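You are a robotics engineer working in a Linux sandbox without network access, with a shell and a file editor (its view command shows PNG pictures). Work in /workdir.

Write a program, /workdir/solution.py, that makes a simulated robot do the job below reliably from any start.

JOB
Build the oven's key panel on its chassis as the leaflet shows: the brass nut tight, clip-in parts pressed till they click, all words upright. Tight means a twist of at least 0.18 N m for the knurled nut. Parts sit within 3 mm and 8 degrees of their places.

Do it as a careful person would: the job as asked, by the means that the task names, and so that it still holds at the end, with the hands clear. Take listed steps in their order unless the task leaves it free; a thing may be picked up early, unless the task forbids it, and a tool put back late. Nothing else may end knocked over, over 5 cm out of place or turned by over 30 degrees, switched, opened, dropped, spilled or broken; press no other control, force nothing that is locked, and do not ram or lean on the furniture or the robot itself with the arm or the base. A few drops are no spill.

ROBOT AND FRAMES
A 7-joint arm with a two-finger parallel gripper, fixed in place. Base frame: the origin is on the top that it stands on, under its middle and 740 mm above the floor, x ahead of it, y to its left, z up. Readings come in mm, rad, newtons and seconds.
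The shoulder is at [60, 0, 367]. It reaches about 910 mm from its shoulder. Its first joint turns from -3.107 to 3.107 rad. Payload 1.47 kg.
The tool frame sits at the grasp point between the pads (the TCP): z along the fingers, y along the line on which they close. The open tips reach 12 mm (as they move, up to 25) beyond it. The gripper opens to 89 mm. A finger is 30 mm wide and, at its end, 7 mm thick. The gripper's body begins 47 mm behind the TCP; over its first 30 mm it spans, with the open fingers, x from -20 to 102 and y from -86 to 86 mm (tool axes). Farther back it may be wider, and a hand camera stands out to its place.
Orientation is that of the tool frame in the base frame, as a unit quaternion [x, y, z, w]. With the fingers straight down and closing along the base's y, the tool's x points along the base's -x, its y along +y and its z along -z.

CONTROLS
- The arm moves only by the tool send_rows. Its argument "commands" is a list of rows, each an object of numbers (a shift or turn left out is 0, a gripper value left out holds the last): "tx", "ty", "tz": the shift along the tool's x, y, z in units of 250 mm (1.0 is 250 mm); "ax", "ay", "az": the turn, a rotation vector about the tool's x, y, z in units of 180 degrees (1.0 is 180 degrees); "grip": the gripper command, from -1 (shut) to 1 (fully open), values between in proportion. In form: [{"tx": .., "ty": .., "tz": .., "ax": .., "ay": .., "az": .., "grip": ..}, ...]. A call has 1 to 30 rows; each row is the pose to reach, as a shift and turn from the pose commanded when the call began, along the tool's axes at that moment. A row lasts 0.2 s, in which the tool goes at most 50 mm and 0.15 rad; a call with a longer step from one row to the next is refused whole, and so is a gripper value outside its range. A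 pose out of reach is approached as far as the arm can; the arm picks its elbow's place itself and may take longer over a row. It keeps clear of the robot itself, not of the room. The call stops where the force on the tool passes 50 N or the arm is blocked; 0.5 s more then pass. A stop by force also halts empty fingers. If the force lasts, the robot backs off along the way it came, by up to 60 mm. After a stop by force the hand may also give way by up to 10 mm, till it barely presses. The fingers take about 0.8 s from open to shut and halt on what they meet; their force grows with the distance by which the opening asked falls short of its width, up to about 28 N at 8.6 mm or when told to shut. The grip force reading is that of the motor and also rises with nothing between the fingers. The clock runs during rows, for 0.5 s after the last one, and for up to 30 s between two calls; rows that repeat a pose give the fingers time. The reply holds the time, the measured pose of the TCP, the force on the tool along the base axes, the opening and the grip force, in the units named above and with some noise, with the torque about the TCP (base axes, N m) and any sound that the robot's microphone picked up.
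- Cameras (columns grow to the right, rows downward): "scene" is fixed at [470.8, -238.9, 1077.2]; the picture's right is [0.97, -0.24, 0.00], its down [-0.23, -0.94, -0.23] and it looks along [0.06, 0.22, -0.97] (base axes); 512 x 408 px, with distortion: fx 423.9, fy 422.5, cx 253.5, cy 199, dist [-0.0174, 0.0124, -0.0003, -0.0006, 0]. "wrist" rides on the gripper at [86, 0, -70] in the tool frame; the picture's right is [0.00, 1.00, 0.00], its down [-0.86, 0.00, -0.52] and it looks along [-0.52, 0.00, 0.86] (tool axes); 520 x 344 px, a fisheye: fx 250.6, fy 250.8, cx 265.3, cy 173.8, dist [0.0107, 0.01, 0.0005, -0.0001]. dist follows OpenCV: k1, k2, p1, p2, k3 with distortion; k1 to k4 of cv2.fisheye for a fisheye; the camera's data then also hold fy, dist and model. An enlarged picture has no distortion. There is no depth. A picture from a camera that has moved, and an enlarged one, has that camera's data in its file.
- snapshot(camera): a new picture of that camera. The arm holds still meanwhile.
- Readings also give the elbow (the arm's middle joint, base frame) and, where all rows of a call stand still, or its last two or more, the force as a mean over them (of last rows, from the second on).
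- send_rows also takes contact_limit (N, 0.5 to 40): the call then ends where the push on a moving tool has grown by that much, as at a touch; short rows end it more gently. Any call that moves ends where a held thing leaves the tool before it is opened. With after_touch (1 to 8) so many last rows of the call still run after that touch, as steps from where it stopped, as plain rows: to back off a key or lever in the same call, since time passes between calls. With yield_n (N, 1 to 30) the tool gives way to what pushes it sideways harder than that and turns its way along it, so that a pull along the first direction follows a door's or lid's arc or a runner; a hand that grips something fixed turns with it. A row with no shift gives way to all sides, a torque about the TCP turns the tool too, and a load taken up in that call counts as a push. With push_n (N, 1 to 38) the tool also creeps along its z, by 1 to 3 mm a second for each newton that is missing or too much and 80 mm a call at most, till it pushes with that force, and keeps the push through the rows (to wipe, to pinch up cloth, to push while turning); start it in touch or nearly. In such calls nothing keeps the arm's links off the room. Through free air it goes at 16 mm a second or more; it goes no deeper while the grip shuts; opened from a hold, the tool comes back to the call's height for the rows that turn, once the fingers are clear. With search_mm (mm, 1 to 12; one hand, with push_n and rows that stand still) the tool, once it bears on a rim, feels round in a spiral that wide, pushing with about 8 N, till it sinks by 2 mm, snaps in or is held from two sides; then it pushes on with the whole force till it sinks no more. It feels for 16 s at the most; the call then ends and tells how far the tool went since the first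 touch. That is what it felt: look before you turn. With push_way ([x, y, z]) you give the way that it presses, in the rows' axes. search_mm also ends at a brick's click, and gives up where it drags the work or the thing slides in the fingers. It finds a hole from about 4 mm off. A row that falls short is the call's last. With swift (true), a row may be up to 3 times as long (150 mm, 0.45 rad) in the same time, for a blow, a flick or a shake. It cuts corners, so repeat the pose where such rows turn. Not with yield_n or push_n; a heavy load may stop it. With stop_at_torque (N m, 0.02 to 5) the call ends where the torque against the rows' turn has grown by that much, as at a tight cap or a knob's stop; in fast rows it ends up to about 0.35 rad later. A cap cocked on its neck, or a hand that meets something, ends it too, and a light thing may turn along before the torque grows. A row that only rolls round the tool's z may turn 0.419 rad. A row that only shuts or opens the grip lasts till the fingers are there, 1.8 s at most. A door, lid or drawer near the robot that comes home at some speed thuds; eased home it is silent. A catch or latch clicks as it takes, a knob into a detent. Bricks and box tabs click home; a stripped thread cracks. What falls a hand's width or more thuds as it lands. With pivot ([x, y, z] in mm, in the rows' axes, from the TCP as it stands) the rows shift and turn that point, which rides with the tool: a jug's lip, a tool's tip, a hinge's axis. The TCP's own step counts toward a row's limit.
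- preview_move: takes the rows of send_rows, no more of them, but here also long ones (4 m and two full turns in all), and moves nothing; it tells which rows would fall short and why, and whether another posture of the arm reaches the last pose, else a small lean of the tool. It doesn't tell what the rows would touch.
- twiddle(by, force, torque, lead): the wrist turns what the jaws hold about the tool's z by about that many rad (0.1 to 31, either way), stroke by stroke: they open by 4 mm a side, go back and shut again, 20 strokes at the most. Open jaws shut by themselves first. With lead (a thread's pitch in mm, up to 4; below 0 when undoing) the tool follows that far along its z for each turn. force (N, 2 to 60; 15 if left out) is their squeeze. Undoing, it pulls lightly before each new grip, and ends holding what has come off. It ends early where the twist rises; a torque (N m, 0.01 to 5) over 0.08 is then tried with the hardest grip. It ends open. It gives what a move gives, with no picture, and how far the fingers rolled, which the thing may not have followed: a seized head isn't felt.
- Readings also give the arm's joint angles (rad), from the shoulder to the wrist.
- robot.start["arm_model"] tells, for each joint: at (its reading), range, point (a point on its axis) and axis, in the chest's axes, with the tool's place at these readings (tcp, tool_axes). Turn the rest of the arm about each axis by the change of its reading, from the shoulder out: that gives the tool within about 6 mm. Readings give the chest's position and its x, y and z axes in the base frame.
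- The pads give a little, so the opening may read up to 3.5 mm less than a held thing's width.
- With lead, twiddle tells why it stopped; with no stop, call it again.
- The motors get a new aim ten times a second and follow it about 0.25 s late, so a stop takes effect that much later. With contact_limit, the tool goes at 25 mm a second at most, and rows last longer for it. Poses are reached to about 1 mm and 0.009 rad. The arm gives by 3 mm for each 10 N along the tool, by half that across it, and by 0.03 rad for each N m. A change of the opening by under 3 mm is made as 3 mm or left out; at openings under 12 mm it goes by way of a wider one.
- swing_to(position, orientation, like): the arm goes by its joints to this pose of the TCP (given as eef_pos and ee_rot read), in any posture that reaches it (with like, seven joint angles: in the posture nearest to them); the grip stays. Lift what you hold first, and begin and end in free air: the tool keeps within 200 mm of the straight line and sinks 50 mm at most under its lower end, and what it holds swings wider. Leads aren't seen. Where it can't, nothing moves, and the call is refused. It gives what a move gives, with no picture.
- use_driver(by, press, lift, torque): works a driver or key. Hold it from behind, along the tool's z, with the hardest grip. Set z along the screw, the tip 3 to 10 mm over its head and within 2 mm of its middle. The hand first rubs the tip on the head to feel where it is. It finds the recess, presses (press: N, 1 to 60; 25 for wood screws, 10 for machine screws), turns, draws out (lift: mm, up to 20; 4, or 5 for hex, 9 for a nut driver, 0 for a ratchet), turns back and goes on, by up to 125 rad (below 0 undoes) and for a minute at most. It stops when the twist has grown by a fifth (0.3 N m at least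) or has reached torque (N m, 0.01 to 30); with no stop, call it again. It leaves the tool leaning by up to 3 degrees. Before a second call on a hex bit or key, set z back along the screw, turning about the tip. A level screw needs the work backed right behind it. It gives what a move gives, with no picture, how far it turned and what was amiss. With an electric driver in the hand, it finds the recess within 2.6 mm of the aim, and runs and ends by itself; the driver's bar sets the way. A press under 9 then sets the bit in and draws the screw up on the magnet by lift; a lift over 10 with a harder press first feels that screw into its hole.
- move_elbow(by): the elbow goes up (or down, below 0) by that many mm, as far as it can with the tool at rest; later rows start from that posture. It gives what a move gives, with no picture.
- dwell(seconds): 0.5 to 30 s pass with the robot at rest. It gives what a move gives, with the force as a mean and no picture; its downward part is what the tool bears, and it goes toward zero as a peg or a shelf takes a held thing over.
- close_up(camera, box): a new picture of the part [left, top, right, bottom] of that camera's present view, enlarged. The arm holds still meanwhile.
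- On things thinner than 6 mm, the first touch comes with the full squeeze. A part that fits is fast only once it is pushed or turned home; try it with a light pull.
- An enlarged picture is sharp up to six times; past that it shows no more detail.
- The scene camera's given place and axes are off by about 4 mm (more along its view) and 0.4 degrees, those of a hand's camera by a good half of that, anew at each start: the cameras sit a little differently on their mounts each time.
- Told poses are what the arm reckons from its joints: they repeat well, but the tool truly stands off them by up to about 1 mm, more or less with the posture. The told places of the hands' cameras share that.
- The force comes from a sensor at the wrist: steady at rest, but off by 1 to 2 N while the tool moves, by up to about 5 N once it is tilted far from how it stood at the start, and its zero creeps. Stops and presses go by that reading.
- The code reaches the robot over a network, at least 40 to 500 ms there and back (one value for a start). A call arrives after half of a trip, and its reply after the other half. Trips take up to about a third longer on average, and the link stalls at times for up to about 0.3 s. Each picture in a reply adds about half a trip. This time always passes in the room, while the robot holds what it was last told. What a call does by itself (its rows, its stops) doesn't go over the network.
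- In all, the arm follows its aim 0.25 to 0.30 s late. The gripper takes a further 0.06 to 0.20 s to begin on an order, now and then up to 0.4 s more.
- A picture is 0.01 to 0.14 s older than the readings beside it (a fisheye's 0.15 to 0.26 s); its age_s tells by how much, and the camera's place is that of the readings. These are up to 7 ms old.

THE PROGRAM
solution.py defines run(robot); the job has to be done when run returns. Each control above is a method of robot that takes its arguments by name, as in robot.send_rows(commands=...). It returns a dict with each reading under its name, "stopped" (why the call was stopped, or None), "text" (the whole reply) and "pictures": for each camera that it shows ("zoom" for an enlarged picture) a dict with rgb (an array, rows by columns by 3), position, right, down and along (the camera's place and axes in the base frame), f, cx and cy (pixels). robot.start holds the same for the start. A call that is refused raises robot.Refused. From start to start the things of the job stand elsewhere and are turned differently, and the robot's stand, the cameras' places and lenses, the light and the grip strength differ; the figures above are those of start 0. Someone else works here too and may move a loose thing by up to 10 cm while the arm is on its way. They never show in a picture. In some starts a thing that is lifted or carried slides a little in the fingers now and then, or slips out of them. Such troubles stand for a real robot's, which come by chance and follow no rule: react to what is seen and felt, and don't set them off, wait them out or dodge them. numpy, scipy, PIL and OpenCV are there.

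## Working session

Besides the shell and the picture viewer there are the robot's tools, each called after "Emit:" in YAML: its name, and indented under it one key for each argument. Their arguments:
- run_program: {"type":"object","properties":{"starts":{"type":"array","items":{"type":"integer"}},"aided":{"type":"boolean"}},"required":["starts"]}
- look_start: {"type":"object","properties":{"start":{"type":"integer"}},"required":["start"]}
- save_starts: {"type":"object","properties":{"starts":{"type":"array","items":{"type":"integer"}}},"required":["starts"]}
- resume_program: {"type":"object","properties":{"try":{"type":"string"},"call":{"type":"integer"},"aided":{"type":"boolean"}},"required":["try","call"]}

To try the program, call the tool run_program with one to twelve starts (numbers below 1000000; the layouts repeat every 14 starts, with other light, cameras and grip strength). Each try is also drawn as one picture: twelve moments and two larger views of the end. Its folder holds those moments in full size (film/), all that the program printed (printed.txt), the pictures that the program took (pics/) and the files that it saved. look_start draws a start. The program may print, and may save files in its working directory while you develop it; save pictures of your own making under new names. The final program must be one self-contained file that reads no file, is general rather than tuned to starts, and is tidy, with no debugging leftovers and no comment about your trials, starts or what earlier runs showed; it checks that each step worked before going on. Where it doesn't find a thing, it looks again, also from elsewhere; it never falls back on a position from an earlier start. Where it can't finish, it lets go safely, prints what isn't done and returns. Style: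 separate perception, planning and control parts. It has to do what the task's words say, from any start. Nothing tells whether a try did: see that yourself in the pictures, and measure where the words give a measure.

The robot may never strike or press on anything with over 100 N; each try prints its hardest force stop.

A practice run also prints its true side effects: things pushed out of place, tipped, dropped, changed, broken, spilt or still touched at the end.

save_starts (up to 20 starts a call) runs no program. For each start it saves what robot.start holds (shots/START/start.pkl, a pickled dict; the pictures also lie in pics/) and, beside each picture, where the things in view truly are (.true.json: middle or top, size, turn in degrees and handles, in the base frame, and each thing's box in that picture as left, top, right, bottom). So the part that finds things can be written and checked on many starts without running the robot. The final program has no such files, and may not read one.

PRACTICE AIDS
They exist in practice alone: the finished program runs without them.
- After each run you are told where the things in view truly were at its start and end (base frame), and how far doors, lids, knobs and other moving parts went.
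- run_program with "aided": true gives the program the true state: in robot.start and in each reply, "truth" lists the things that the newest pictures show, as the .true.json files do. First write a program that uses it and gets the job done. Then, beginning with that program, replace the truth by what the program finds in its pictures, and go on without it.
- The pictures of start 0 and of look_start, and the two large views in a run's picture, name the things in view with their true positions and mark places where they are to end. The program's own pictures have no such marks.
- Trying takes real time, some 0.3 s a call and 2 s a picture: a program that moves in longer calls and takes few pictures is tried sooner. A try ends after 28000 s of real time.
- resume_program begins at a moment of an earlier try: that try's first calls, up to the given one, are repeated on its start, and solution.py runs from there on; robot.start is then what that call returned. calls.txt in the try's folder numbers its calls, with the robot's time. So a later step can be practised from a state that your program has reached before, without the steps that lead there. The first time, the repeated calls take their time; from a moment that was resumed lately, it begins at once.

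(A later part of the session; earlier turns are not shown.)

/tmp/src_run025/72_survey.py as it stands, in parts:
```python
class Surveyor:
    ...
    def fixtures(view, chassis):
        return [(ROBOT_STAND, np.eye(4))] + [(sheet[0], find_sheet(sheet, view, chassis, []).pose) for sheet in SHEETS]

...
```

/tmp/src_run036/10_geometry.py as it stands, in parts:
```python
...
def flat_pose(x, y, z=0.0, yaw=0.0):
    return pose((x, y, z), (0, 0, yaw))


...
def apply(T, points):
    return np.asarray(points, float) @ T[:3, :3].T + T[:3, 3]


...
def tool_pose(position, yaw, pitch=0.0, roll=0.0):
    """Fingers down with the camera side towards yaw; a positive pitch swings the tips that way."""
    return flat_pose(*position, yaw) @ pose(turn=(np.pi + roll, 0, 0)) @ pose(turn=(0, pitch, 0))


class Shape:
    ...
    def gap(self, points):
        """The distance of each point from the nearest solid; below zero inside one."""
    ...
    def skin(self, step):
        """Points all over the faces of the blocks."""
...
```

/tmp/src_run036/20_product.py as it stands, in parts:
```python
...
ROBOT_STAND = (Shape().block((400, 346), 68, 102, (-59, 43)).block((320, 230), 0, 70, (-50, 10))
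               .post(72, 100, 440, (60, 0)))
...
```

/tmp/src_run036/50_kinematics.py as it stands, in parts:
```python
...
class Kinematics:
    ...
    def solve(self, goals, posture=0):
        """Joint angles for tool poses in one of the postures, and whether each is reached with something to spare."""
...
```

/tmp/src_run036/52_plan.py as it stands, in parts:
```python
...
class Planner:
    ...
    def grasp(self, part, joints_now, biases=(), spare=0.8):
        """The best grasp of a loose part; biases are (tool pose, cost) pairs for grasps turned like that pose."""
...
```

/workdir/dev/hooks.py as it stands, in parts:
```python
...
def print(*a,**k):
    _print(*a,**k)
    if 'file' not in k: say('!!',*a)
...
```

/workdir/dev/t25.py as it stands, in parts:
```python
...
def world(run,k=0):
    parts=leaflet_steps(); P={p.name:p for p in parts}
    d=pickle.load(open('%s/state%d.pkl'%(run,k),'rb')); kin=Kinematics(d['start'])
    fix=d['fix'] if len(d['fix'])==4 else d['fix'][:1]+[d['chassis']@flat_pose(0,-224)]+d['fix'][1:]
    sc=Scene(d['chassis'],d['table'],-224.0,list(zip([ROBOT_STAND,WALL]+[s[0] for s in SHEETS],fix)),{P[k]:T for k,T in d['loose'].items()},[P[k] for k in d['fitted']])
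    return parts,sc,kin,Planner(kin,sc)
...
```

```bash
cd /workdir && export OMP_NUM_THREADS=1 && cat > dev/t72.py <<'E'
import sys
A=sys.argv[1:]; sys.argv=sys.argv[:1]; __name__='x'
exec(open('/workdir/dev/t25.py').read())
parts,sc,kin,pl=world('/workdir/runs/033_start103'); P={p.name:p for p in parts}; j=kin.solve(tool_pose((500,0,250),0))[0][0]
if len(A)<3: sc.fixtures=sc.fixtures[:2]
for name in A[0].split(','):
    part=P[name]
    for x,y in eval(A[1]):
        row=''; t=time.time()
        for yaw in ([0] if part.body.round else range(0,180,20)):
            T=flat_pose(x,y,0,np.radians(yaw)); sc.loose={part:T}
            if ROBOT_STAND.gap(apply(T,part.body.skin())).min()<1: row+='  # '; continue
            g=pl.grasp(part,j); row+='  . ' if g is None else '%3d '%g.cost
        print('%-14s %d %d %s %.0fs'%(name,x,y,row,time.time()-t),flush=True)
E
(python3 dev/t72.py "display board,key frame,OPEN key" "[(x,y) for y in (166,30) for x in (110,130,150,170)]" > /tmp/a1.txt &); python3 dev/t72.py "blue cap,beeper,scale ring,switch board" "[(x,y) for y in (166,30) for x in (100,115,130,150)]"; sleep 45; cat /tmp/a1.txt
```

```text
blue cap       100 166   .   .   .   .   .   .   .   .   .  39s
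blue cap       115 166  19   .   .   .   .   .   .   .   .  36s
blue cap       130 166  17  19  26  26  18  17  26  31  21  21s
blue cap       150 166  12  16  19  20  16  15  17  22  17  11s
blue cap       100 30   #   #   #   #   #   #   #   #   #  0s
blue cap       115 30   #   #   #   #   #   #   #   #   #  0s
blue cap       130 30   .   .   .   .   .   .   .   .   .  18s
blue cap       150 30  18  17  22  20  18  17  20  26  19  16s
beeper         100 166   .  8s
beeper         115 166  22  8s
beeper         130 166  17  6s
beeper         150 166  13  1s
beeper         100 30   #  0s
beeper         115 30   #  0s
beeper         130 30   .  6s
beeper         150 30  17  7s
scale ring     100 166   .  3s
scale ring     115 166   .  4s
scale ring     130 166  17  3s
scale ring     150 166  16  3s
scale ring     100 30   #  0s
scale ring     115 30   #  0s
scale ring     130 30   #  0s
scale ring     150 30  17  3s
switch board   100 166   .   .   #   #   .   .   #   .   .  12s
switch board   115 166  19   .   #   .   .  21   .   .   .  15s
switch board   130 166  17  19  23  33  21  17  22  31  22  16s
switch board   150 166  13  17  18  21  17  17  17  21  17  13s
switch board   100 30   #   #   #   #   #   #   #   #   #  0s
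switch board   115 30   #   #   #   #   #   #   #   #   #  0s
switch board   130 30   #   #   #   #   #   #   #   #   #  0s
switch board   150 30  18   #   #  22  20  18  22   #   #  8s
display board  110 166  20   .   .   .   .   .   .   .   .  21s
display board  130 166  17  19  26  27  22  17  22  28  21  18s
display board  150 166  13  17  18  22  17  17  17  22  17  13s
display board  170 166  12  13  17  17  12  12  17  17  14  7s
display board  110 30   #   #   #   #   #   #   #   #   #  0s
display board  130 30   #   #   #   #   #   #   #   #   #  0s
display board  150 30  17  17  24  31  26  18  24  26  18  15s
display board  170 30  16  17  17  17  17  16  17  17  17  13s
key frame      110 166  24   #   #   #   #   #   #   .   .  4s
key frame      130 166  18   #   #   .   #   #   .   .  27  8s
key frame      150 166  12  16  19  24  24  24  24  26  17  12s
key frame      170 166  12  12  16  19  24  24  24  20  14  9s
key frame      110 30   #   #   #   #   #   #   #   #   #  0s
key frame      130 30   #   #   #   #   #   #   #   #   #  0s
key frame      150 30   #   #   #   #  24  24   #   #   #  1s
key frame      170 30  16  16  20  24  24  24  24  20  17  14s
OPEN key       110 166  20   .   .   .   .  30   .   .   .  42s
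OPEN key       130 166  17  19  26  31  19  17  22  31  21  29s
OPEN key       150 166  12  16  19  22  16  15  17  21  17  15s
OPEN key       170 166  12  12  16  17  12  12  15  17  13  7s
OPEN key       110 30   #   #   #   #   #   #   #   #   #  0s
OPEN key       130 30   #   #   #   #   .   .   #   #   #  3s
OPEN key       150 30  18  17  26  22  19  18  22  26  19  22s
OPEN key       170 30  16  16  17  17  16  16  17  17  17  13s
```

```bash
cd /workdir && ls && wc -l src/*.py solution.py && diff -r src /tmp/src_run036 && echo same && ls -d tries/* 2>/dev/null | tail -20
```

```text
__pycache__
dev
lm.py
mk.sh
mont.py
pics
runs
shots
solution.py
src
start0
tr.sh
v
    16 src/00_head.py
   261 src/10_geometry.py
   297 src/20_product.py
   102 src/30_view.py
   119 src/32_fit.py
   205 src/34_find.py
    42 src/36_track.py
   157 src/38_fallen.py
    53 src/39_scene.py
    80 src/50_kinematics.py
   412 src/52_plan.py
   151 src/70_arm.py
   174 src/72_survey.py
   363 src/74_fit.py
  2432 solution.py
  4864 total
same
```

```bash
cd /workdir && cat src/52_plan.py
```

```text
STANDOFF = 75.0    # how far back along the fingers a reach begins and ends
CARRY_HEIGHT = 30.0    # of a carried part over the table; the tallest loose part passes under it


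def clearance(things, points, pads, reach=12.0, floor=True):
    """For each row of points, how far it keeps from the things, less each point's pad; reach at the most."""
    pads = np.broadcast_to(pads, points.shape[:-1])
    gaps = np.minimum(points[..., 2] - pads + 3.0 if floor else pads + reach, reach)
    grow, low, high = reach + pads.max(), points.min((0, 1)), points.max((0, 1))
    for shape, place in things:
        corners = apply(place, box_corners(*shape.bounds))
        first, last = corners.min(0) - grow, corners.max(0) + grow
        if (first < high).all() and (last > low).all():
            near = points[..., 2] < last[2]
            near[near] = ((points[near] > first) & (points[near] < last)).all(-1)
            if near.any():
                gaps[near] = np.minimum(gaps[near], shape.gap(apply(inverse(place), points[near])) - pads[near])
    return gaps.min(-1)


@lru_cache(maxsize=None)
def hand_points(opening, step):
    """Points over the hand, each with the room that it needs."""
    fingers, palm = finger_shape(opening).skin(step), palm_shape(opening).skin(20.0)
    return np.r_[fingers, palm], np.r_[np.zeros(len(fingers)), np.full(len(palm), 4.0)]


@lru_cache(maxsize=None)
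def tip_points(opening):
    """Points round the ends of the fingers."""
    sides = (opening / 2, opening / 2 + 7, -opening / 2, -opening / 2 - 7)
    return np.array(list(itertools.product(np.linspace(-15, 15, 7), sides, [tip_reach(opening)])))


def carried(tools, points):
    return points @ tools[:, :3, :3].transpose(0, 2, 1) + tools[:, None, :3, 3]


def backed(tool, by):
    return tool @ pose((0, 0, -by))


def outward(frame):
    """A half turn for a frame whose x points back at the robot, where the wrist is at its limit; otherwise none."""
    return flat_pose(0, 0, 0, np.pi * (frame[0, 0] < -0.5))


@dataclass
class Grasp:
    place: np.ndarray            # the part's pose
    hold: np.ndarray             # the tool's pose in the part's frame
    widths: tuple                # the least and the most that the shut jaws may read
    opening: float
    direct: bool                 # the part can be fitted as it is held
    cost: float
    landing: tuple = (np.eye(4), np.eye(4))    # on a spot of the table: its pose as it is let go, and then at rest
    joints: np.ndarray = None    # of the arm at the standoff

    @property
    def tool(self):
        return self.place @ self.hold

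    @property
    def parting(self):
        """The opening that lets the part go on the table."""
        return min(self.widths[1] + 9, FULL_OPENING)


def hold_on(body, across, pitch, offset, tips):
    """A hold across the body's width (0) or length (1), or None where the pads would get too little of it."""
    width, length = body.size[1 - across], body.size[across]
    turn = tool_pose((0, 0, 0), across * np.pi / 2, pitch)
    tip = tip_reach(width)
    height = tips - apply(turn, [(-15, 0, tip), (15, 0, tip)])[:, 2].min()
    pad = apply(turn, list(itertools.product(np.arange(-14, 15.0), [0], tip - np.arange(2.5, 25)))) + height * UP
    pad = pad[pad[:, 2] < body.deck][:, [across, 2]]
    if len(pad) == 0:
        return None
    middle = pad[:, 0].mean() - offset
    bite = pad[np.abs(pad[:, 0] - middle) < (1.5 if body.round else length / 2 - 2)]
    if len(bite) < (8 if body.round else 24) or np.ptp(bite[:, 1]) < 2.0:
        return None
    return shifted(turn, height * UP - middle * heading(across * np.pi / 2))


def settled(hold):
    """A hold as it is once the pads have turned the part square to them and centred it."""
    hold = flat_pose(0, 0, 0, -wrap(np.arctan2(hold[1, 1], hold[0, 1]), np.pi / 2)) @ hold
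    return hold @ pose((0, inverse(hold)[1, 3] + 4 * hold[2, 1], 0))


@lru_cache(maxsize=None)
def holds_for(body):
    """The ways to hold a body: (hold, least and most width between the pads, whether it suits the fitting, cost)."""
    holds = list(web_holds(body)) if body.web else []
    heights = sorted({body.tips, 2.0, max(body.deck - 5.5, 2.0)})
    for across, pitch, offset, tips in itertools.product(
            (0,) if body.round else (0, 1), (0, 15, 25, 35, 45, 53, -12, -20),
            (0, -4, 4, -8, 8, -12, 12, -16, 16), heights):
        width, hold = body.size[1 - across], hold_on(body, across, np.radians(pitch), offset, tips)
        if hold is None or width > FULL_OPENING - 4:
            continue
        suits = across == 0 and pitch == 0 and abs(offset) <= 4 and tips >= body.tips
        cost = 0.3 * abs(offset) + abs(pitch) / 12 + 0.5 * across + (0.4 * (tips - body.tips) if suits else 0.15 * tips)
        holds.append((hold, (width, width), suits, cost))
        if offset == 0 and tips == 2.0:
            holds += [(*askew, False, cost + extra) for *askew, extra in askew_holds(body, hold, across)]
    return holds


def askew_holds(body, hold, across):
    """For tight corners and the edge of the reach: the hand leans to one finger, or is turned against the sides."""
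    width, length = body.size[1 - across], body.size[across]
    tip = tip_reach(width)
    twists = (0,) if body.round else (0, 15, -15, 30, -30, 45, -45)
    for lean, twist in itertools.product(np.radians((0, 7, -7)), np.radians(twists)):
        sine, cosine = abs(np.sin(twist)), np.cos(twist)
        span = min((width + 30 * sine) / cosine, width * cosine + length * sine) + 12 * abs(lean)
        if (lean or twist) and abs(lean) * (span + 10) < body.size[2] - 7 and span < FULL_OPENING - 4:
            leaning = hold @ pose((0, 0, tip), (lean, 0, 0)) @ pose((0, 0, -tip))
            leaning = shifted(leaning, abs(lean) * (span / 2 + 10) * UP)
            least = min(body.head) if twist else body.head[1 - across]
            yield flat_pose(0, 0, 0, twist) @ leaning, (least, span), 40 * abs(lean) + 18 * abs(twist)


def web_holds(body, depth=5.0):
    """The corners of the pitched fingers dip into two windows in the body's top and take what is between them."""
    width, rows = body.web
    for pitch, y in itertools.product(np.radians((40, 50, 58)), rows):
        corner = (0, y + depth * (np.tan(pitch) - 1 / np.tan(pitch)) / 2, body.size[2] - depth)
        yield tool_pose(corner, np.pi / 2, pitch) @ pose((15, 0, -tip_reach(width))), (width, width), False, 12.0


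def landings(body, held):
    """Ways to put down a body that lies so in the tool frame: (its pose as it is let go, as it comes to lie, cost).

    It may be let go on an edge, if it is sure to fall from there on one of its faces.
    """
    for pitch in np.radians(np.arange(-30, 63, 4)):
        let_go = body.on_ground(tool_pose((0, 0, 0), 0, pitch) @ held)
        lying = body.on_face(let_go)
        rising = np.abs(let_go[2, :3])
        _, beside, face = np.argsort(rising)
        tilt, tipping = np.arccos(min(rising[face], 1.0)), np.arctan2(body.size[beside], body.size[face])
        if tilt < np.clip(tipping - 0.11, 0.06, 0.6):
            quarter_turns = 1 - round(lying[2, 2])
            yield let_go, lying, 25 * quarter_turns + 8 * (tilt / tipping) ** 2 + 4 * tilt + 2 * abs(pitch)


def rescues(body, place, axis, side):
    """Grasps of a body that lies any way round, with the jaws closing along one of its axes."""
    width, across = body.size[axis], side * place[:3, axis]
    face = body.centre + grid(max(body.size) * 0.6, 1.0, np.delete(np.eye(3), axis, 0))
    face = face[np.all([body.solid.gap(face + np.eye(3)[axis] * by * (width / 2 - 0.3)) < 0 for by in (-1, 1)], axis=0)]
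    if len(face) == 0 or width > FULL_OPENING - 4:
        return
    for pitch in np.radians(np.arange(-25, 58, 5)):
        turn = tool_pose(apply(place, body.centre), np.arctan2(across[0], -across[1]), 0, -np.arcsin(across[2]))
        turn = turn @ pose(turn=(0, pitch, 0))
        held = inverse(turn) @ place
        contact = apply(held, face)[:, ::2]
        depths = contact[:, 1].min() + 4.5 * 1.12 ** np.arange(15)
        tips = np.array(list(itertools.product(np.arange(-18, 19, 2.0), depths)))
        from_tips = contact - tips[:, None]
        bite = ((np.abs(from_tips[..., 0]) < 14) & (from_tips[..., 1] < -2.5)).sum(1)
        ends = box_corners((-15, -width / 2 - 9, 0), (15, width / 2 + 9, 0))[::2]
        corners = np.insert(tips, 1, 0, axis=1)[:, None] + ends
        costs, ways = np.full(len(tips), np.inf), [None] * len(tips)
        for *landing, cost in landings(body, held):
            better = (apply(landing[0] @ inverse(held), corners)[..., 2].min(1) > 1.0) & (cost < costs)
            costs[better], ways = cost, [landing if new else old for new, old in zip(better, ways)]
        costs += 100 / np.maximum(bite, 1) + 0.05 * np.abs(tips[:, 0]) + 2 * abs(pitch) + 4 * abs(across[2])
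        for index in np.nonzero((bite >= 10) & (apply(turn, corners)[..., 2].min(1) > 1.2) & (costs < np.inf))[0]:
            hold = inverse(held) @ pose((tips[index, 0], 0, tips[index, 1] - tip_reach(width)))
            for gap, gap_cost in ((4, 0), (2, 1.5)):
                yield Grasp(place, hold, (width, width + 1), min(width + 2 * gap, FULL_OPENING), False,
                            costs[index] + gap_cost, ways[index])


class Planner:
    REGRASP_COST = 10.0
    EASY_ROOM = 3.5

    def __init__(self, kinematics, scene):
        self.kinematics, self.scene = kinematics, scene

    def hand_room(self, tool, opening, things, backs=(0, 12, 28, 50, STANDOFF)):
        """The least clearance of the hand on its way along the fingers to a pose."""
        points, pads = hand_points(round(opening), 3.5)
        return clearance(things, carried(np.array([backed(tool, by) for by in backs]), points), pads).min()

    def link_room(self, joints, things):
        """The clearance of the upper arm, the forearm and the wrist for rows of joint angles."""
        tools, centres, axes = self.kinematics.forward(joints)
        shoulder, elbow, wrist = centres[:, 1], centres[:, 3], centres[:, 5]
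        forearm = wrist + axes[:, 4] * ((elbow - wrist) * axes[:, 4]).sum(1, keepdims=True)
        flange = tools[:, :3, 3] - 150 * tools[:, :3, 2]
        links = (((shoulder + 2 * elbow) / 3, elbow, 3), (forearm, wrist, 8), (wrist, flange, 5))
        points = np.concatenate([np.linspace(*link, axis=1) for link in links], 1)
        return clearance(things, points, np.interp(np.arange(16), (0, 2, 11, 13), (70, 80, 80, 55)))

    def arm_room(self, joints, opening, things, load=()):
        """The clearance of the hand, its load and the links for rows of joint angles."""
        tools = self.kinematics.forward(joints)[0]
        points, pads = hand_points(round(opening), 8.0)
        points, pads = np.r_[points, np.reshape(load, (-1, 3))], np.r_[pads, np.zeros(len(load))]
        return np.minimum(clearance(things, carried(tools, points), pads), self.link_room(joints, things))

    def reachable(self, tools, choices=None):
        """Joint angles at the standoffs of tool poses, and the first posture (or -1) that goes on to each pose."""
        ends = np.reshape([(backed(tool, STANDOFF), tool) for tool in tools], (-1, 2, 4, 4))
        found, postures = np.zeros((len(ends), 7)), np.full(len(ends), -1)
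        distances = np.linalg.norm(ends[:, 1, :2, 3], axis=1)
        for posture, (_, _, (near, far)) in enumerate(self.kinematics.POSTURES[:choices]):
            left = (postures < 0) & (distances > near) & (distances < far)
            if left.any():
                joints, within = self.kinematics.solve(ends[left], posture)
                found[left] = joints[::2]
                smooth = np.abs(joints[::2] - joints[1::2]).max(1) < 1.0
                postures[left] = np.where(within[::2] & within[1::2] & smooth, posture, -1)
        return found, postures

    def suits_seat(self, part, hold, width):
        """Whether a part held so can be put home and let go, even if the hand is a little off along the part."""
        tool, things = self.scene.seat(part) @ hold, self.scene.things(part)
        return all(self.hand_room(tool @ pose((off, 0, 0)), opening, things, (0,)) > 0.6
                   for off in (-2, 2) for opening in (width, width + RELEASE))

    def grasps(self, part, place):
        """Every grasp of a part at a pose, before the room and the arm's reach are considered."""
        body = part.body
        if not stands(place):
            turns = np.arange(0, np.pi, np.pi / 12) if body.round else (0,)
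            for turn, axis, side in itertools.product(turns, range(3), (1, -1)):
                turned = body.tidied(place) @ flat_pose(0, 0, 0, turn)
                if abs(turned[2, axis]) < 0.55 and not (body.round and (axis == 0 or axis == 2 and turn)):
                    yield from rescues(body, turned, axis, side)
            return
        turns = np.arange(0, 2 * np.pi, np.pi / 12) - yaw_of(place) if body.round else (0, np.pi)
        facing = outward(self.scene.seat(part))
        for hold, widths, suits, cost in holds_for(body):
            hold = facing @ hold
            suits = suits and self.suits_seat(part, hold, widths[0])
            for turn, (gap, gap_cost) in itertools.product(turns, ((5, 0), (3, 0.7), (1.8, 2))):
                turned = flat_pose(0, 0, 0, turn)
                direct = suits and not (part.worded and turn)
                frames = (place, turned @ hold) if part.worded else (place @ turned, hold)
                yield Grasp(*frames, widths, min(widths[1] + 2 * gap, FULL_OPENING), direct,
                            cost + gap_cost + self.REGRASP_COST * (not direct))

    def grasp(self, part, joints_now, biases=(), spare=0.8):
        """The best grasp of a loose part; biases are (tool pose, cost) pairs for grasps turned like that pose."""
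        things, best = self.scene.things(part), None
        grasps = list(self.grasps(part, self.scene.loose[part]))
        for grasp, (tool, cost) in itertools.product(grasps, biases):
            grasp.cost += cost * (np.vdot(tool[:3, :3], grasp.tool[:3, :3]) > 1 + 2 * np.cos(0.2))
        grasps.sort(key=lambda grasp: grasp.cost)
        for first in range(0, len(grasps), 150):
            if best and grasps[first].cost > best.cost:
                break
            batch = grasps[first:first + 150]
            tips = np.array([apply(grasp.tool, tip_points(round(grasp.opening))) for grasp in batch])
            batch = list(itertools.compress(batch, clearance(things, tips, 0.0, 2.0) > spare))
            for grasp, joints, posture in zip(batch, *self.reachable([grasp.tool for grasp in batch])):
                grasp.joints = joints
                grasp.cost += 0.5 * np.abs(joints - joints_now).max() + 2 * np.clip(abs(joints[4]) - 0.8, 0, 1)
                grasp.cost += (posture > 0) * (1 + self.REGRASP_COST * grasp.direct)
                grasp.direct &= posture == 0
                beaten = best and grasp.cost >= best.cost
                if posture < 0 or beaten or self.hand_room(grasp.tool, grasp.opening, things, (0,)) < spare:
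                    continue
                room = min(self.hand_room(grasp.tool, grasp.opening, things),
                           self.arm_room(joints[None], grasp.opening, things)[0])
                grasp.cost += max(4.0 - room, 0) ** 2
                letting_go = grasp.landing[0] @ grasp.hold
                lands = grasp.direct or self.hand_room(letting_go, grasp.parting, [], (0,)) > self.EASY_ROOM
                if room > spare and lands and (not best or grasp.cost < best.cost):
                    best = grasp
        return best

    def rest_spots(self, part, grasp, near):
        """Free spots of the table for a held part; the best are near and let it be taken next the way it is fitted."""
        scene, (let_go, lying) = self.scene, grasp.landing
        things, radius = scene.things(part), np.hypot(*part.body.size[:2]) / 2
        spots = np.array(list(itertools.product(np.arange(-270, 271, 15.0), np.arange(-165, 141, 15.0), [0])))
        across = np.sign(spots[:, 0]) != np.sign(apply(inverse(scene.chassis), near)[0])
        spots = apply(scene.chassis, spots) * (1, 1, 0)
        room = clearance(things, spots[:, None] + UP * [[6], [106]], np.zeros(2), 200.0, floor=False) - radius
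        awkward = np.abs(np.linalg.norm(spots[:, :2] - self.kinematics.points[0, :2], axis=1) - 490) - 120
        costs = np.linalg.norm(spots - near, axis=1) / 100 + 2 * across
        costs += np.maximum(awkward, 0) / 20 - np.minimum(room, 35) / 12
        following = (after for after in sorted(self.grasps(part, lying), key=lambda after: after.cost)
                     if self.hand_room(after.tool, after.opening, []) > self.EASY_ROOM)
        following = list(itertools.islice(following, 1 if stands(lying) else 12))
        tool, others = let_go @ grasp.hold, []
        turns = yaw_of(grasp.tool) - yaw_of(tool) + np.pi / 6 * np.array(sorted(range(-5, 7), key=abs))
        free = (room > 10) & (scene.from_edge(spots) > 60)
        for spot in spots[free][np.argsort(costs[free])]:
            frames = np.array([flat_pose(*spot, turn) for turn in turns])
            for frame in itertools.compress(frames, self.easy(frames @ tool, itertools.repeat(grasp.parting), things)):
                afters = [frame @ after.tool for after in following]
                if any(self.easy(afters, [after.opening for after in following], things)):
                    yield frame
                else:
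                    others.append(frame)
        yield from others

    def rest_spot(self, part, grasp, joints, start, blocked):
        """Where to set a held part down, away from blocked points and if possible at the end of a low path; or None."""
        spots = (spot for spot in self.rest_spots(part, grasp, start[:3, 3] * (1, 1, 0))
                 if all(np.linalg.norm(spot[:3, 3] - point) > 50 for point in blocked))
        first = None
        for spot in itertools.islice(spots, 24):
            goal = shifted(spot @ grasp.landing[0], CARRY_HEIGHT * UP)
            if self.carry(part, grasp, joints, start, goal, vias=1) is not None:
                return spot
            first = spot if first is None else first
        return first

    def easy(self, tools, openings, things):
        """For one tool pose after the other, whether it is reached with room to spare and without a twisted wrist."""
        for tool, opening, joints, posture in zip(tools, openings, *self.reachable(tools, 1)):
            roll, spin = (1.65, 2.85) if tool[2, 2] > -0.8 else (1.0, 2.4)
            yield (posture == 0 and joints[3] > 0.95 and abs(joints[4]) < roll and abs(joints[6]) < spin
                   and self.hand_room(tool, opening, things) > self.EASY_ROOM
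                   and self.arm_room(joints[None], opening, things)[0] > self.EASY_ROOM)

    def vias(self, part, start, goal, count):
        """Points to go by, the best first: ways that are short and pass little over things or near the table's edge."""
        vias = list(itertools.product(np.arange(-300, 301, 25.0), np.arange(-175, 151, 25.0), [0]))
        vias = np.r_[apply(self.scene.chassis, vias), [(start + goal) / 2]] * (1, 1, 0)
        shares, costs = (np.arange(10)[:, None] + 0.5) / 10, 0
        for end in (start * (1, 1, 0), goal * (1, 1, 0)):
            points = (vias[:, None] + shares * (end - vias[:, None])).reshape(-1, 3)
            columns = points[:, None] + UP * [[6], [85]]
            gaps = clearance(self.scene.things(part), columns, part.body.size[1] / 2, floor=False)
            risk = 2.5 * np.clip(1 - gaps / 12, 0, 1) + 4 * np.clip(1 - self.scene.from_edge(points) / 70, 0, 1)
            costs = costs + np.linalg.norm(end - vias, axis=1) * (1 + risk.reshape(len(vias), -1).mean(1))
        for _ in range(count):
            via = vias[np.argmin(costs)]
            costs = costs + 1000 * (np.linalg.norm(vias - via, axis=1) < 55)
            yield via

    def low_path(self, part, grasp, start, via, goal, turn, at_via):
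        """Tool poses that take a held part by a via, just over what is on the way, turning it before or at the via."""
        body, centre = part.body, lambda place: apply(place, part.body.centre) * (1, 1, 0)
        tilt = turn_of(inverse(start) @ flat_pose(0, 0, 0, -turn) @ goal)
        stops = [(centre(start), 0), (via, 0 if at_via else 1), (via, 1), (centre(goal), 1)]
        places = [start]
        for (a, first), (b, last) in zip(stops, stops[1:]):
            angle = (last - first) * (abs(turn) + np.linalg.norm(tilt))
            count = int(np.ceil(max(np.linalg.norm(b - a) / 24, angle / 0.135)))
            for share in np.arange(1, count + 1) / max(count, 1):
                done = first + share * (last - first)
                lying = body.on_ground(flat_pose(0, 0, 0, done * turn) @ start @ pose(turn=done * tilt))
                places.append(shifted(lying, a + share * (b - a) + CARRY_HEIGHT * UP))
        places[0] = shifted(body.on_ground(start), centre(start) + CARRY_HEIGHT * UP)
        points = np.r_[body.skin(), apply(grasp.hold, hand_points(round(grasp.widths[0]), 8.0)[0])]
        lifts = np.arange(0, 56, 5.0)
        tried = carried(np.array([shifted(place, lift * UP) for place in places for lift in lifts]), points)
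        gaps = clearance(self.scene.things(part, fixtures=False), tried, 0.0, floor=False)
        clear = gaps.reshape(len(places), -1) > 7.5
        needed = ndimage.maximum_filter1d(np.where(clear.any(1), lifts[np.argmax(clear, 1)], lifts[-1]), 3)
        needed[0] = max(needed[0], start[2, 3] - places[0][2, 3])
        needed[-1] = max(needed[-1], goal[2, 3] - places[-1][2, 3])
        return np.array([shifted(place, lift * UP) for place, lift in zip(places, needed)] + [goal]) @ grasp.hold

    def carry(self, part, grasp, joints, start, goal, vias=6):
        """A low path for a held part that the arm can follow from its joint angles and go down from, or None."""
        things, load = self.scene.things(part), apply(inverse(grasp.hold), part.body.skin())
        turn = wrap(np.arctan2(*(goal @ grasp.hold)[1::-1, 1]) - np.arctan2(*(start @ grasp.hold)[1::-1, 1]))
        for via, at_via in itertools.product(self.vias(part, start[:3, 3], goal[:3, 3], vias), (False, True)):
            for way in (turn, turn - 2 * np.pi * np.sign(turn)):
                path = self.low_path(part, grasp, start, via, goal, way, at_via)
                angles = self.kinematics.trace([*path, shifted(path[-1], -CARRY_HEIGHT * UP)], joints)
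                if angles is not None:
                    room = self.arm_room(np.r_[joints[None], angles[:-2]], grasp.widths[0], things, load)
                    if room[1:].min() > min(room[0] - 1, 5) and self.link_room(angles[-2:], things).min() > 0:
                        return path
                    break
        return None

    def raised(self, joints):
        """Joint angles for a few places above the tool, some of them drawn towards the middle of the arm's reach."""
        tool = self.kinematics.forward(joints[None])[0][0]
        out = np.r_[tool[:2, 3] - self.kinematics.points[0, :2], 0]
        goals = [shifted(tool, up * UP + unit(out) * np.clip(470 - np.linalg.norm(out), -by, by))
                 for up, by in ((60, 0), (90, 50), (130, 110), (140, 0), (220, 200), (240, 0))]
        found, within = self.kinematics.follow(np.array(goals), np.tile(joints, (len(goals), 1)))
        return [[]] + [[angles] for angles in found[within]]

    def route(self, start, goal, opening, things, load=()):
        """Rows of joint angles that lead from the start to the goal, clear of the things."""
        middle = list(self.kinematics.solve(tool_pose(apply(self.scene.chassis, (0, -60, 280)), 0.0))[0])
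        ways = [first + between + last
                for between in ([], middle) for first in self.raised(start) for last in self.raised(goal)]
        best = (-6.0, None)
        for way in sorted(ways, key=len):
            ends = np.array([start, *way, goal])
            path = np.concatenate([np.linspace(a, b, int(np.abs(b - a).max() / 0.06) + 2)
                                   for a, b in zip(ends, ends[1:])])
            room = self.arm_room(path, opening, things, load)
            heights = self.kinematics.forward(path)[0][:, 2, 3]
            sag = min(heights[0], heights[-1], 150.0) - heights.min()
            spare = room.min() - min(room[0], room[-1], 10.0) - max(sag - 8, 0) / 8
            if spare > best[0] and room.min() > min(room[0], room[-1], 0.0) - 1:
                best = (spare, ends[1:])
            if spare > -1.0:
                break
        return best[1]
```

```bash
cd /workdir && cat src/74_fit.py
```

```text
class Fitter:
    """Takes one part to its place."""

    NEAR = 27.0     # how far short of a grasp the hand stops for a look
    HOVER = 9.0     # how far above its guides a part is held for a look
    TRUST = (0.3, 1.0, 0.0)    # in that look: little along the camera's slant, fully across it
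    TRIES = 24      # how often a part may be taken, set down or sought
    SLIDES = 4      # how often it is taken anew because it seems to have slid; after that it is fitted by touch
    # Where a part is tried, in mm from its place, while it stands on the rim of its guides.
    SIDESTEPS = ((0, 0), (1.3, 0), (-1.3, 0), (0, 1.1), (0, -1.1), (2.6, 0), (-2.6, 0), (0, 2.4), (0, -2.4))

    def __init__(self, arm, surveyor):
        self.arm, self.surveyor, self.scene, self.planner = arm, surveyor, surveyor.scene, surveyor.planner
        self.grasp = None        # of the part in the hand
        self.as_taken = None     # its place and a view of it as the jaws shut
        self.slides = 0          # how often it seemed to have slid
        self.doubt = None        # "moved", "fallen" or "blocked", where the part has to be looked into
        self.read = False        # its print was read when it was last looked for
        self.tight = False       # the nut has taken its torque
        self.failed = []         # tool poses of the grasps that were tried on it in vain
        self.spare = 0.8         # the least room that the fingers must have round it
        self.pops = arm.sounds["pop"]    # those that have been seen to

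    def persist(self, part, step, tries):
        """Repeat a step, starting over after a setback, till it says that it is done; returns whether it did."""
        for _ in range(tries):
            try:
                if step(self, part):
                    return True
            except Setback as setback:
                print(f"{part.name}: {setback}")
                if self.grasp and not self.holds():
                    self.release(part, self.arm.tool @ inverse(self.grasp.hold), "fallen")
                self.withdraw(part)
        if self.holds():
            self.give_up(part)
        return False

    def fit(self, part):
        if not self.persist(part, Fitter.advance, self.TRIES):
            raise Impasse(f"the {part.name} could not be fitted")
        if not self.persist(part, Fitter.secure, 4):
            raise Impasse(f"a clip at the {part.name} does not hold")

    def advance(self, part):
        """Do the next thing that a part needs; returns whether it is fitted."""
        if self.grasp:
            self.set_down(part)
        elif self.doubt == "blocked":
            self.make_room(part)
        elif self.doubt or part not in self.scene.loose:
            self.look_for(part)
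        elif self.scene.in_guides(part) and (part.joint != "thread" or self.tight):
            self.finish(part)
        elif self.take(part) and self.grasp.direct:
            self.insert(part, self.line_up(part))
        return part in self.scene.fitted

    def put_aside(self, part):
        """Do the next thing that takes a part to a free spot; returns whether it is there."""
        if self.doubt:
            self.look_for(part)
        elif self.grasp or self.take(part):
            self.set_down(part)
            return True
        return False

    def look_for(self, part):
        self.read, self.doubt = self.surveyor.look_for(part, self.doubt in ("fallen", "blocked")), None

    def make_room(self, part):
        """Where a part can't be got at: see what stands round it now and move that aside, or do with less room."""
        scene, place = self.scene, self.scene.loose[part]
        self.surveyor.survey()
        scene.loose[part], self.doubt = place, "fallen"
        for other in scene.neighbours(part, 35):
            if Fitter(self.arm, self.surveyor).persist(other, Fitter.put_aside, 4):
                return
        self.spare = max(self.spare - 0.65, -0.5)

    def holds(self):
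        return self.grasp is not None and self.grasp.widths[0] - 4 < self.arm.opening < self.grasp.widths[1] + 1.5

    def check_hold(self):
        if not self.holds():
            raise Setback("it slipped out of the fingers")

    def release(self, part, place, doubt=None):
        """Note that a part is out of the hand, and about where."""
        self.grasp, self.scene.loose[part], self.doubt, self.read = None, place, doubt, False

    def withdraw(self, part):
        """Take a low hand straight up, or back along the fingers where that has more room."""
        arm, things = self.arm, self.scene.things(part)
        if arm.tool[2, 3] < 125:
            ways = (shifted(arm.aim, STANDOFF * UP), backed(arm.aim, STANDOFF))
            arm.move(max(ways, key=lambda tool: self.planner.hand_room(tool, arm.opening, things, (0,))), step=20)

    def give_up(self, part):
        """Free the hand: on a free spot if it can, or else on what is under it."""
        try:
            self.set_down(part)
        except Setback:
            self.arm.feel(shifted(self.arm.aim, (12 - self.arm.tool[2, 3]) * UP))
            self.arm.move(opening=min(self.arm.opening + RELEASE, FULL_OPENING))

    def sight(self, part):
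        """A close look at a part that stands on the table; where it is another of its build, the two trade places."""
        scene, guess = self.scene, self.scene.loose[part]
        view = self.arm.look(apply(guess, part.body.corners(14)))
        kin = [part] + [other for other in self.surveyor.wanted if other.body is part.body and other is not part]
        sighting = sight_standing(kin, view, guess, scene.table, scene.things(part))
        if sighting.quality < 0.3:
            self.doubt = "moved"
            raise Setback("it is not where it was seen")
        if not (sighting.legible or self.read):
            self.doubt = "fallen"
            raise Setback("its print can't be read")
        if sighting.part is not part:
            scene.loose[part] = scene.loose.get(sighting.part, guess)
        scene.loose[sighting.part] = sighting.pose
        return sighting.part is part

    def take(self, part):
        """Pick a part up; returns False where a close look shows that it has to be reached in another way."""
        arm, biases = self.arm, [(tool, 6.0) for tool in self.failed]
        grasp = planned = self.planner.grasp(part, arm.joints, biases, self.spare)
        if planned is None:
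            self.doubt = "blocked"
            raise Setback("no way to take it was found")
        self.failed.append(planned.tool)
        if planned.opening < arm.opening - 3:
            arm.move(opening=planned.opening)
        self.surveyor.travel(planned.joints)
        arm.move(backed(planned.tool, self.NEAR), opening=planned.opening, hold=2)
        if stands(planned.place):
            biases.append((planned.tool, -4.0))
            grasp = self.sight(part) and self.planner.grasp(part, arm.joints, biases, self.spare)
        taken = bool(grasp) and angle_between(planned.tool, grasp.tool) < 0.3
        if taken:
            self.close_on(part, grasp)
        else:
            arm.move(backed(planned.tool, STANDOFF), step=25)
        self.failed.pop()
        return taken

    def close_on(self, part, grasp):
        """Go the last stretch to a grasp, shut the jaws and lift the part a little."""
        arm = self.arm
        if arm.move(backed(grasp.tool, self.NEAR - 2), grasp.tool, opening=grasp.opening, step=5, contact_limit=5):
            arm.move(opening=0)
            self.grasp = grasp
        if not self.holds():
            arm.move(opening=grasp.opening)
            doubts = ("blocked", None if stands(grasp.place) else "fallen", "fallen")
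            self.release(part, grasp.place, doubts[len(self.failed) % 3])
            raise Setback("the jaws did not get it")
        del self.scene.loose[part]
        if stands(grasp.place):
            grasp.hold = settled(inverse(grasp.place) @ arm.tool)
        if grasp.direct:
            place = arm.tool @ inverse(grasp.hold)
            self.as_taken = (place, arm.look(apply(place, part.body.corners(8))))
        arm.move(shifted(arm.aim, 15 * UP), step=8)
        self.check_hold()

    def carry(self, part, goal):
        """Take the held part to a pose: low, so that it would not fall far, or failing that by a swing."""
        arm, hold = self.arm, self.grasp.hold
        for _ in range(2):
            path = self.planner.carry(part, self.grasp, arm.joints, arm.aim @ inverse(hold), goal)
            arrived = path is not None and arm.move(path[0], *path[:-1], path[-2], path[-1], hold=2)
            if path is not None and not self.holds():
                stop = np.argmin(np.linalg.norm(path[:, :3, 3] - arm.tool[:3, 3], axis=1))
                self.release(part, path[max(stop - 2, 0)] @ inverse(hold), "fallen")
            self.check_hold()
            if arrived:
                return
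            self.withdraw(part)
            self.check_hold()
        self.surveyor.approach(backed(goal @ hold, -CARRY_HEIGHT), part, hold)
        arm.move(goal @ hold, step=20, hold=2)
        self.check_hold()

    def set_down(self, part):
        """Put the held part on a free spot of the table, upright or a quarter turn nearer to that."""
        arm, grasp, blocked = self.arm, self.grasp, []
        while True:
            spot = self.planner.rest_spot(part, grasp, arm.joints, arm.aim @ inverse(grasp.hold), blocked)
            if spot is None:
                raise Setback("no free spot was found to set it down")
            let_go, lying = (spot @ place for place in grasp.landing)
            self.carry(part, shifted(let_go, CARRY_HEIGHT * UP))
            arm.feel(shifted(let_go @ grasp.hold, -8 * UP))
            self.check_hold()
            if self.height(let_go) < 13:
                arm.move(opening=grasp.parting)
                self.release(part, lying, None if stands(grasp.place) else "fallen")
                arm.move(backed(arm.aim, STANDOFF), step=25)
                return
            blocked.append(spot[:3, 3])
            arm.move(shifted(arm.aim, 15 * UP))

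    def line_up(self, part):
        """Hold a part over its place, see that it sits in the fingers as it did, and return where its home is."""
        arm, scene, seat = self.arm, self.scene, self.scene.seat(part)
        self.carry(part, shifted(seat, (part.body.entry + self.HOVER) * UP))
        held = arm.tool @ inverse(self.grasp.hold)
        view = arm.look(np.r_[apply(held, part.body.corners(8)), apply(seat, part.body.corners(22))])
        if self.slides < self.SLIDES and has_slid(part.body, *self.as_taken, view):
            self.slides += 1
            raise Setback("it slid in the fingers")
        fit = refine(scene.assembly(), [view], scene.chassis, (0.7, 0.7, 0.1, 0.001, 0.001, 0.001),
                     [(part.body.solid, held)])
        offset = (inverse(seat) @ fit.pose @ inverse(scene.chassis) @ seat)[:3, 3]
        return seat @ pose(np.clip(offset * self.TRUST, -1.0, 1.0))

    def height(self, home):
        """How far the held part is above its home, if it has not slid."""
        return (self.arm.tool @ inverse(self.grasp.hold))[2, 3] - home[2, 3]

    def enter(self, part, home):
        """Lower the held part into its guides with a light push."""
        arm, body = self.arm, part.body
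        for x, y in self.SIDESTEPS:
            tool = home @ flat_pose(x, y) @ self.grasp.hold
            arm.move(shifted(tool, (body.entry + 4) * UP), step=5)
            arm.feel(shifted(tool, -3 * UP))
            for _ in range(16):
                before = self.height(home)
                self.check_hold()
                arm.press(7)
                if self.height(home) < body.guided or "snap" in arm.heard:
                    return
                if before - self.height(home) < 0.5:
                    break
            arm.press(0)
        raise Setback("it did not go into its guides")

    def click(self, forces):
        """Press harder step by step; returns whether the clip was heard."""
        for force in forces:
            if "snap" not in self.arm.heard:
                self.arm.press(force)
        return "snap" in self.arm.heard

    def let_go(self, part, home):
        arm, tool = self.arm, home @ self.grasp.hold
        arm.press(2)
        arm.move(opening=self.grasp.widths[0] + RELEASE)
        self.release(part, home, "fallen")
        arm.move(shifted(arm.aim, 10 * UP), shifted(tool, 45 * UP), step=15, hold=1)

    def prodding(self, part):
        """The tool pose with the shut finger tips on a part that is home."""
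        height, turn = part.body.prod
        frame = self.scene.chassis @ flat_pose(*part.seat, turn)
        return frame @ outward(frame) @ tool_pose((0, 0, height + tip_reach(0)), 0.0)

    def prod(self, part):
        """Press a part that stands in its guides with the shut finger tips, till it clicks or is felt to be home."""
        arm, tool = self.arm, self.prodding(part)
        arm.heard.clear()
        arm.move(shifted(tool, 45 * UP), shifted(tool, 16 * UP), opening=0, step=12)
        arm.feel(shifted(tool, -4 * UP))
        arm.press(15)
        clicked = self.click((27, 38, 38))
        arm.press(4)
        level = arm.tool[2, 3] - tool[2, 3]
        arm.move(shifted(tool, 45 * UP), step=15)
        if not clicked and abs(level) > 1.8:
            raise Setback("it did not click")

    def screw(self, part, home):
        """Run the nut down its thread and tighten it."""
        arm, tool = self.arm, home @ self.grasp.hold
        for _ in range(3):
            if arm.force[2] < 3.5:
                arm.press(7)
        start = self.height(home)
        arm.press(2)
        if start < 3:
            self.grasp.hold, self.grasp.landing = part.body.flip @ self.grasp.hold, (part.body.flip, part.body.flip)
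            raise Setback("it does not take the thread this way up")
        turned, tight = 0.0, False
        for _ in range(6):
            reply = arm.call("twiddle", by=19.0, force=15, torque=NUT_TORQUE, lead=THREAD_PITCH)
            turned += reply["fingers rolled"]
            arm.aim, tight = arm.tool, "torque" in (reply["stopped"] or "")
            height = start - THREAD_PITCH * turned / (2 * np.pi)
            if tight:
                break
            arm.move(tool_pose(tool[:3, 3] + (max(height, 0) + 0.5) * UP, yaw_of(arm.tool)))
        if tight and height > 2.5:
            arm.call("twiddle", by=-min(turned + 7, 31), force=40, lead=-THREAD_PITCH)
            arm.aim = arm.tool
            raise Setback("it bound on the thread")
        self.release(part, home, "fallen")
        arm.move(shifted(arm.aim, 45 * UP), step=15, hold=1)
        if not tight:
            raise Setback("it did not come tight")
        self.tight = True

    def insert(self, part, home):
        self.arm.heard.clear()
        self.enter(part, home)
        if part.joint == "thread":
            self.screw(part, home)
        else:
            clicked = part.joint == "rest" or self.click((14, 19, 23, 23))
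            self.let_go(part, home)
            if not clicked:
                self.prod(part)
        self.confirm(part)

    def confirm(self, part):
        """See that a part that was let go is on its place."""
        scene, seat = self.scene, self.scene.seat(part)
        view = self.arm.look(apply(seat, part.body.corners(16)))
        fit = refine(part.body.shape, [view], seat, (0.7, 0.7, 0.3, 0.005, 0.005, 0.01), scene.things(part))
        if fit.score < 0.36 or np.linalg.norm((fit.pose - seat)[:3, 3]) > 2.5:
            raise Setback("it is not seen on its place")
        scene.mark_fitted(part)
        self.arm.move(shifted(self.arm.aim, 30 * UP))

    def finish(self, part):
        """Make sure of a part that was found in its guides."""
        if part.joint == "clip":
            self.doubt = "fallen"
            self.surveyor.approach(self.prodding(part))
            self.prod(part)
            self.withdraw(part)
        self.scene.mark_fitted(part)

    def secure(self, part):
        """Where a clip came open, press the part and those round it home again; returns whether all is shut."""
        pops = self.arm.sounds["pop"]
        for other in self.scene.fitted * (pops > self.pops):
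            tool, near = self.prodding(other), np.linalg.norm(np.subtract(other.seat, part.seat)) < 45
            if near and other.joint == "clip" and self.planner.hand_room(tool, 0, self.scene.things(other), (0,)) > 0:
                self.surveyor.approach(tool)
                self.prod(other)
        self.pops = pops
        return self.arm.sounds["pop"] == pops


def run(robot):
    arm = Arm(robot)
    surveyor = Surveyor(arm, leaflet_steps())
    try:
        surveyor.find_bench()
        surveyor.survey()
        for part in surveyor.wanted:
            Fitter(arm, surveyor).fit(part)
    except (Setback, Impasse) as reason:
        print(f"Stopped: {reason}")
    arm.move(shifted(arm.aim, max(200 - arm.tool[2, 3], 5) * UP))
    if surveyor.wanted:
        print("Not done: " + ", ".join(part.name for part in surveyor.wanted))
    else:
        print(f"The key panel is built, with the nut tight and {arm.sounds['snap']} clicks heard.")
```

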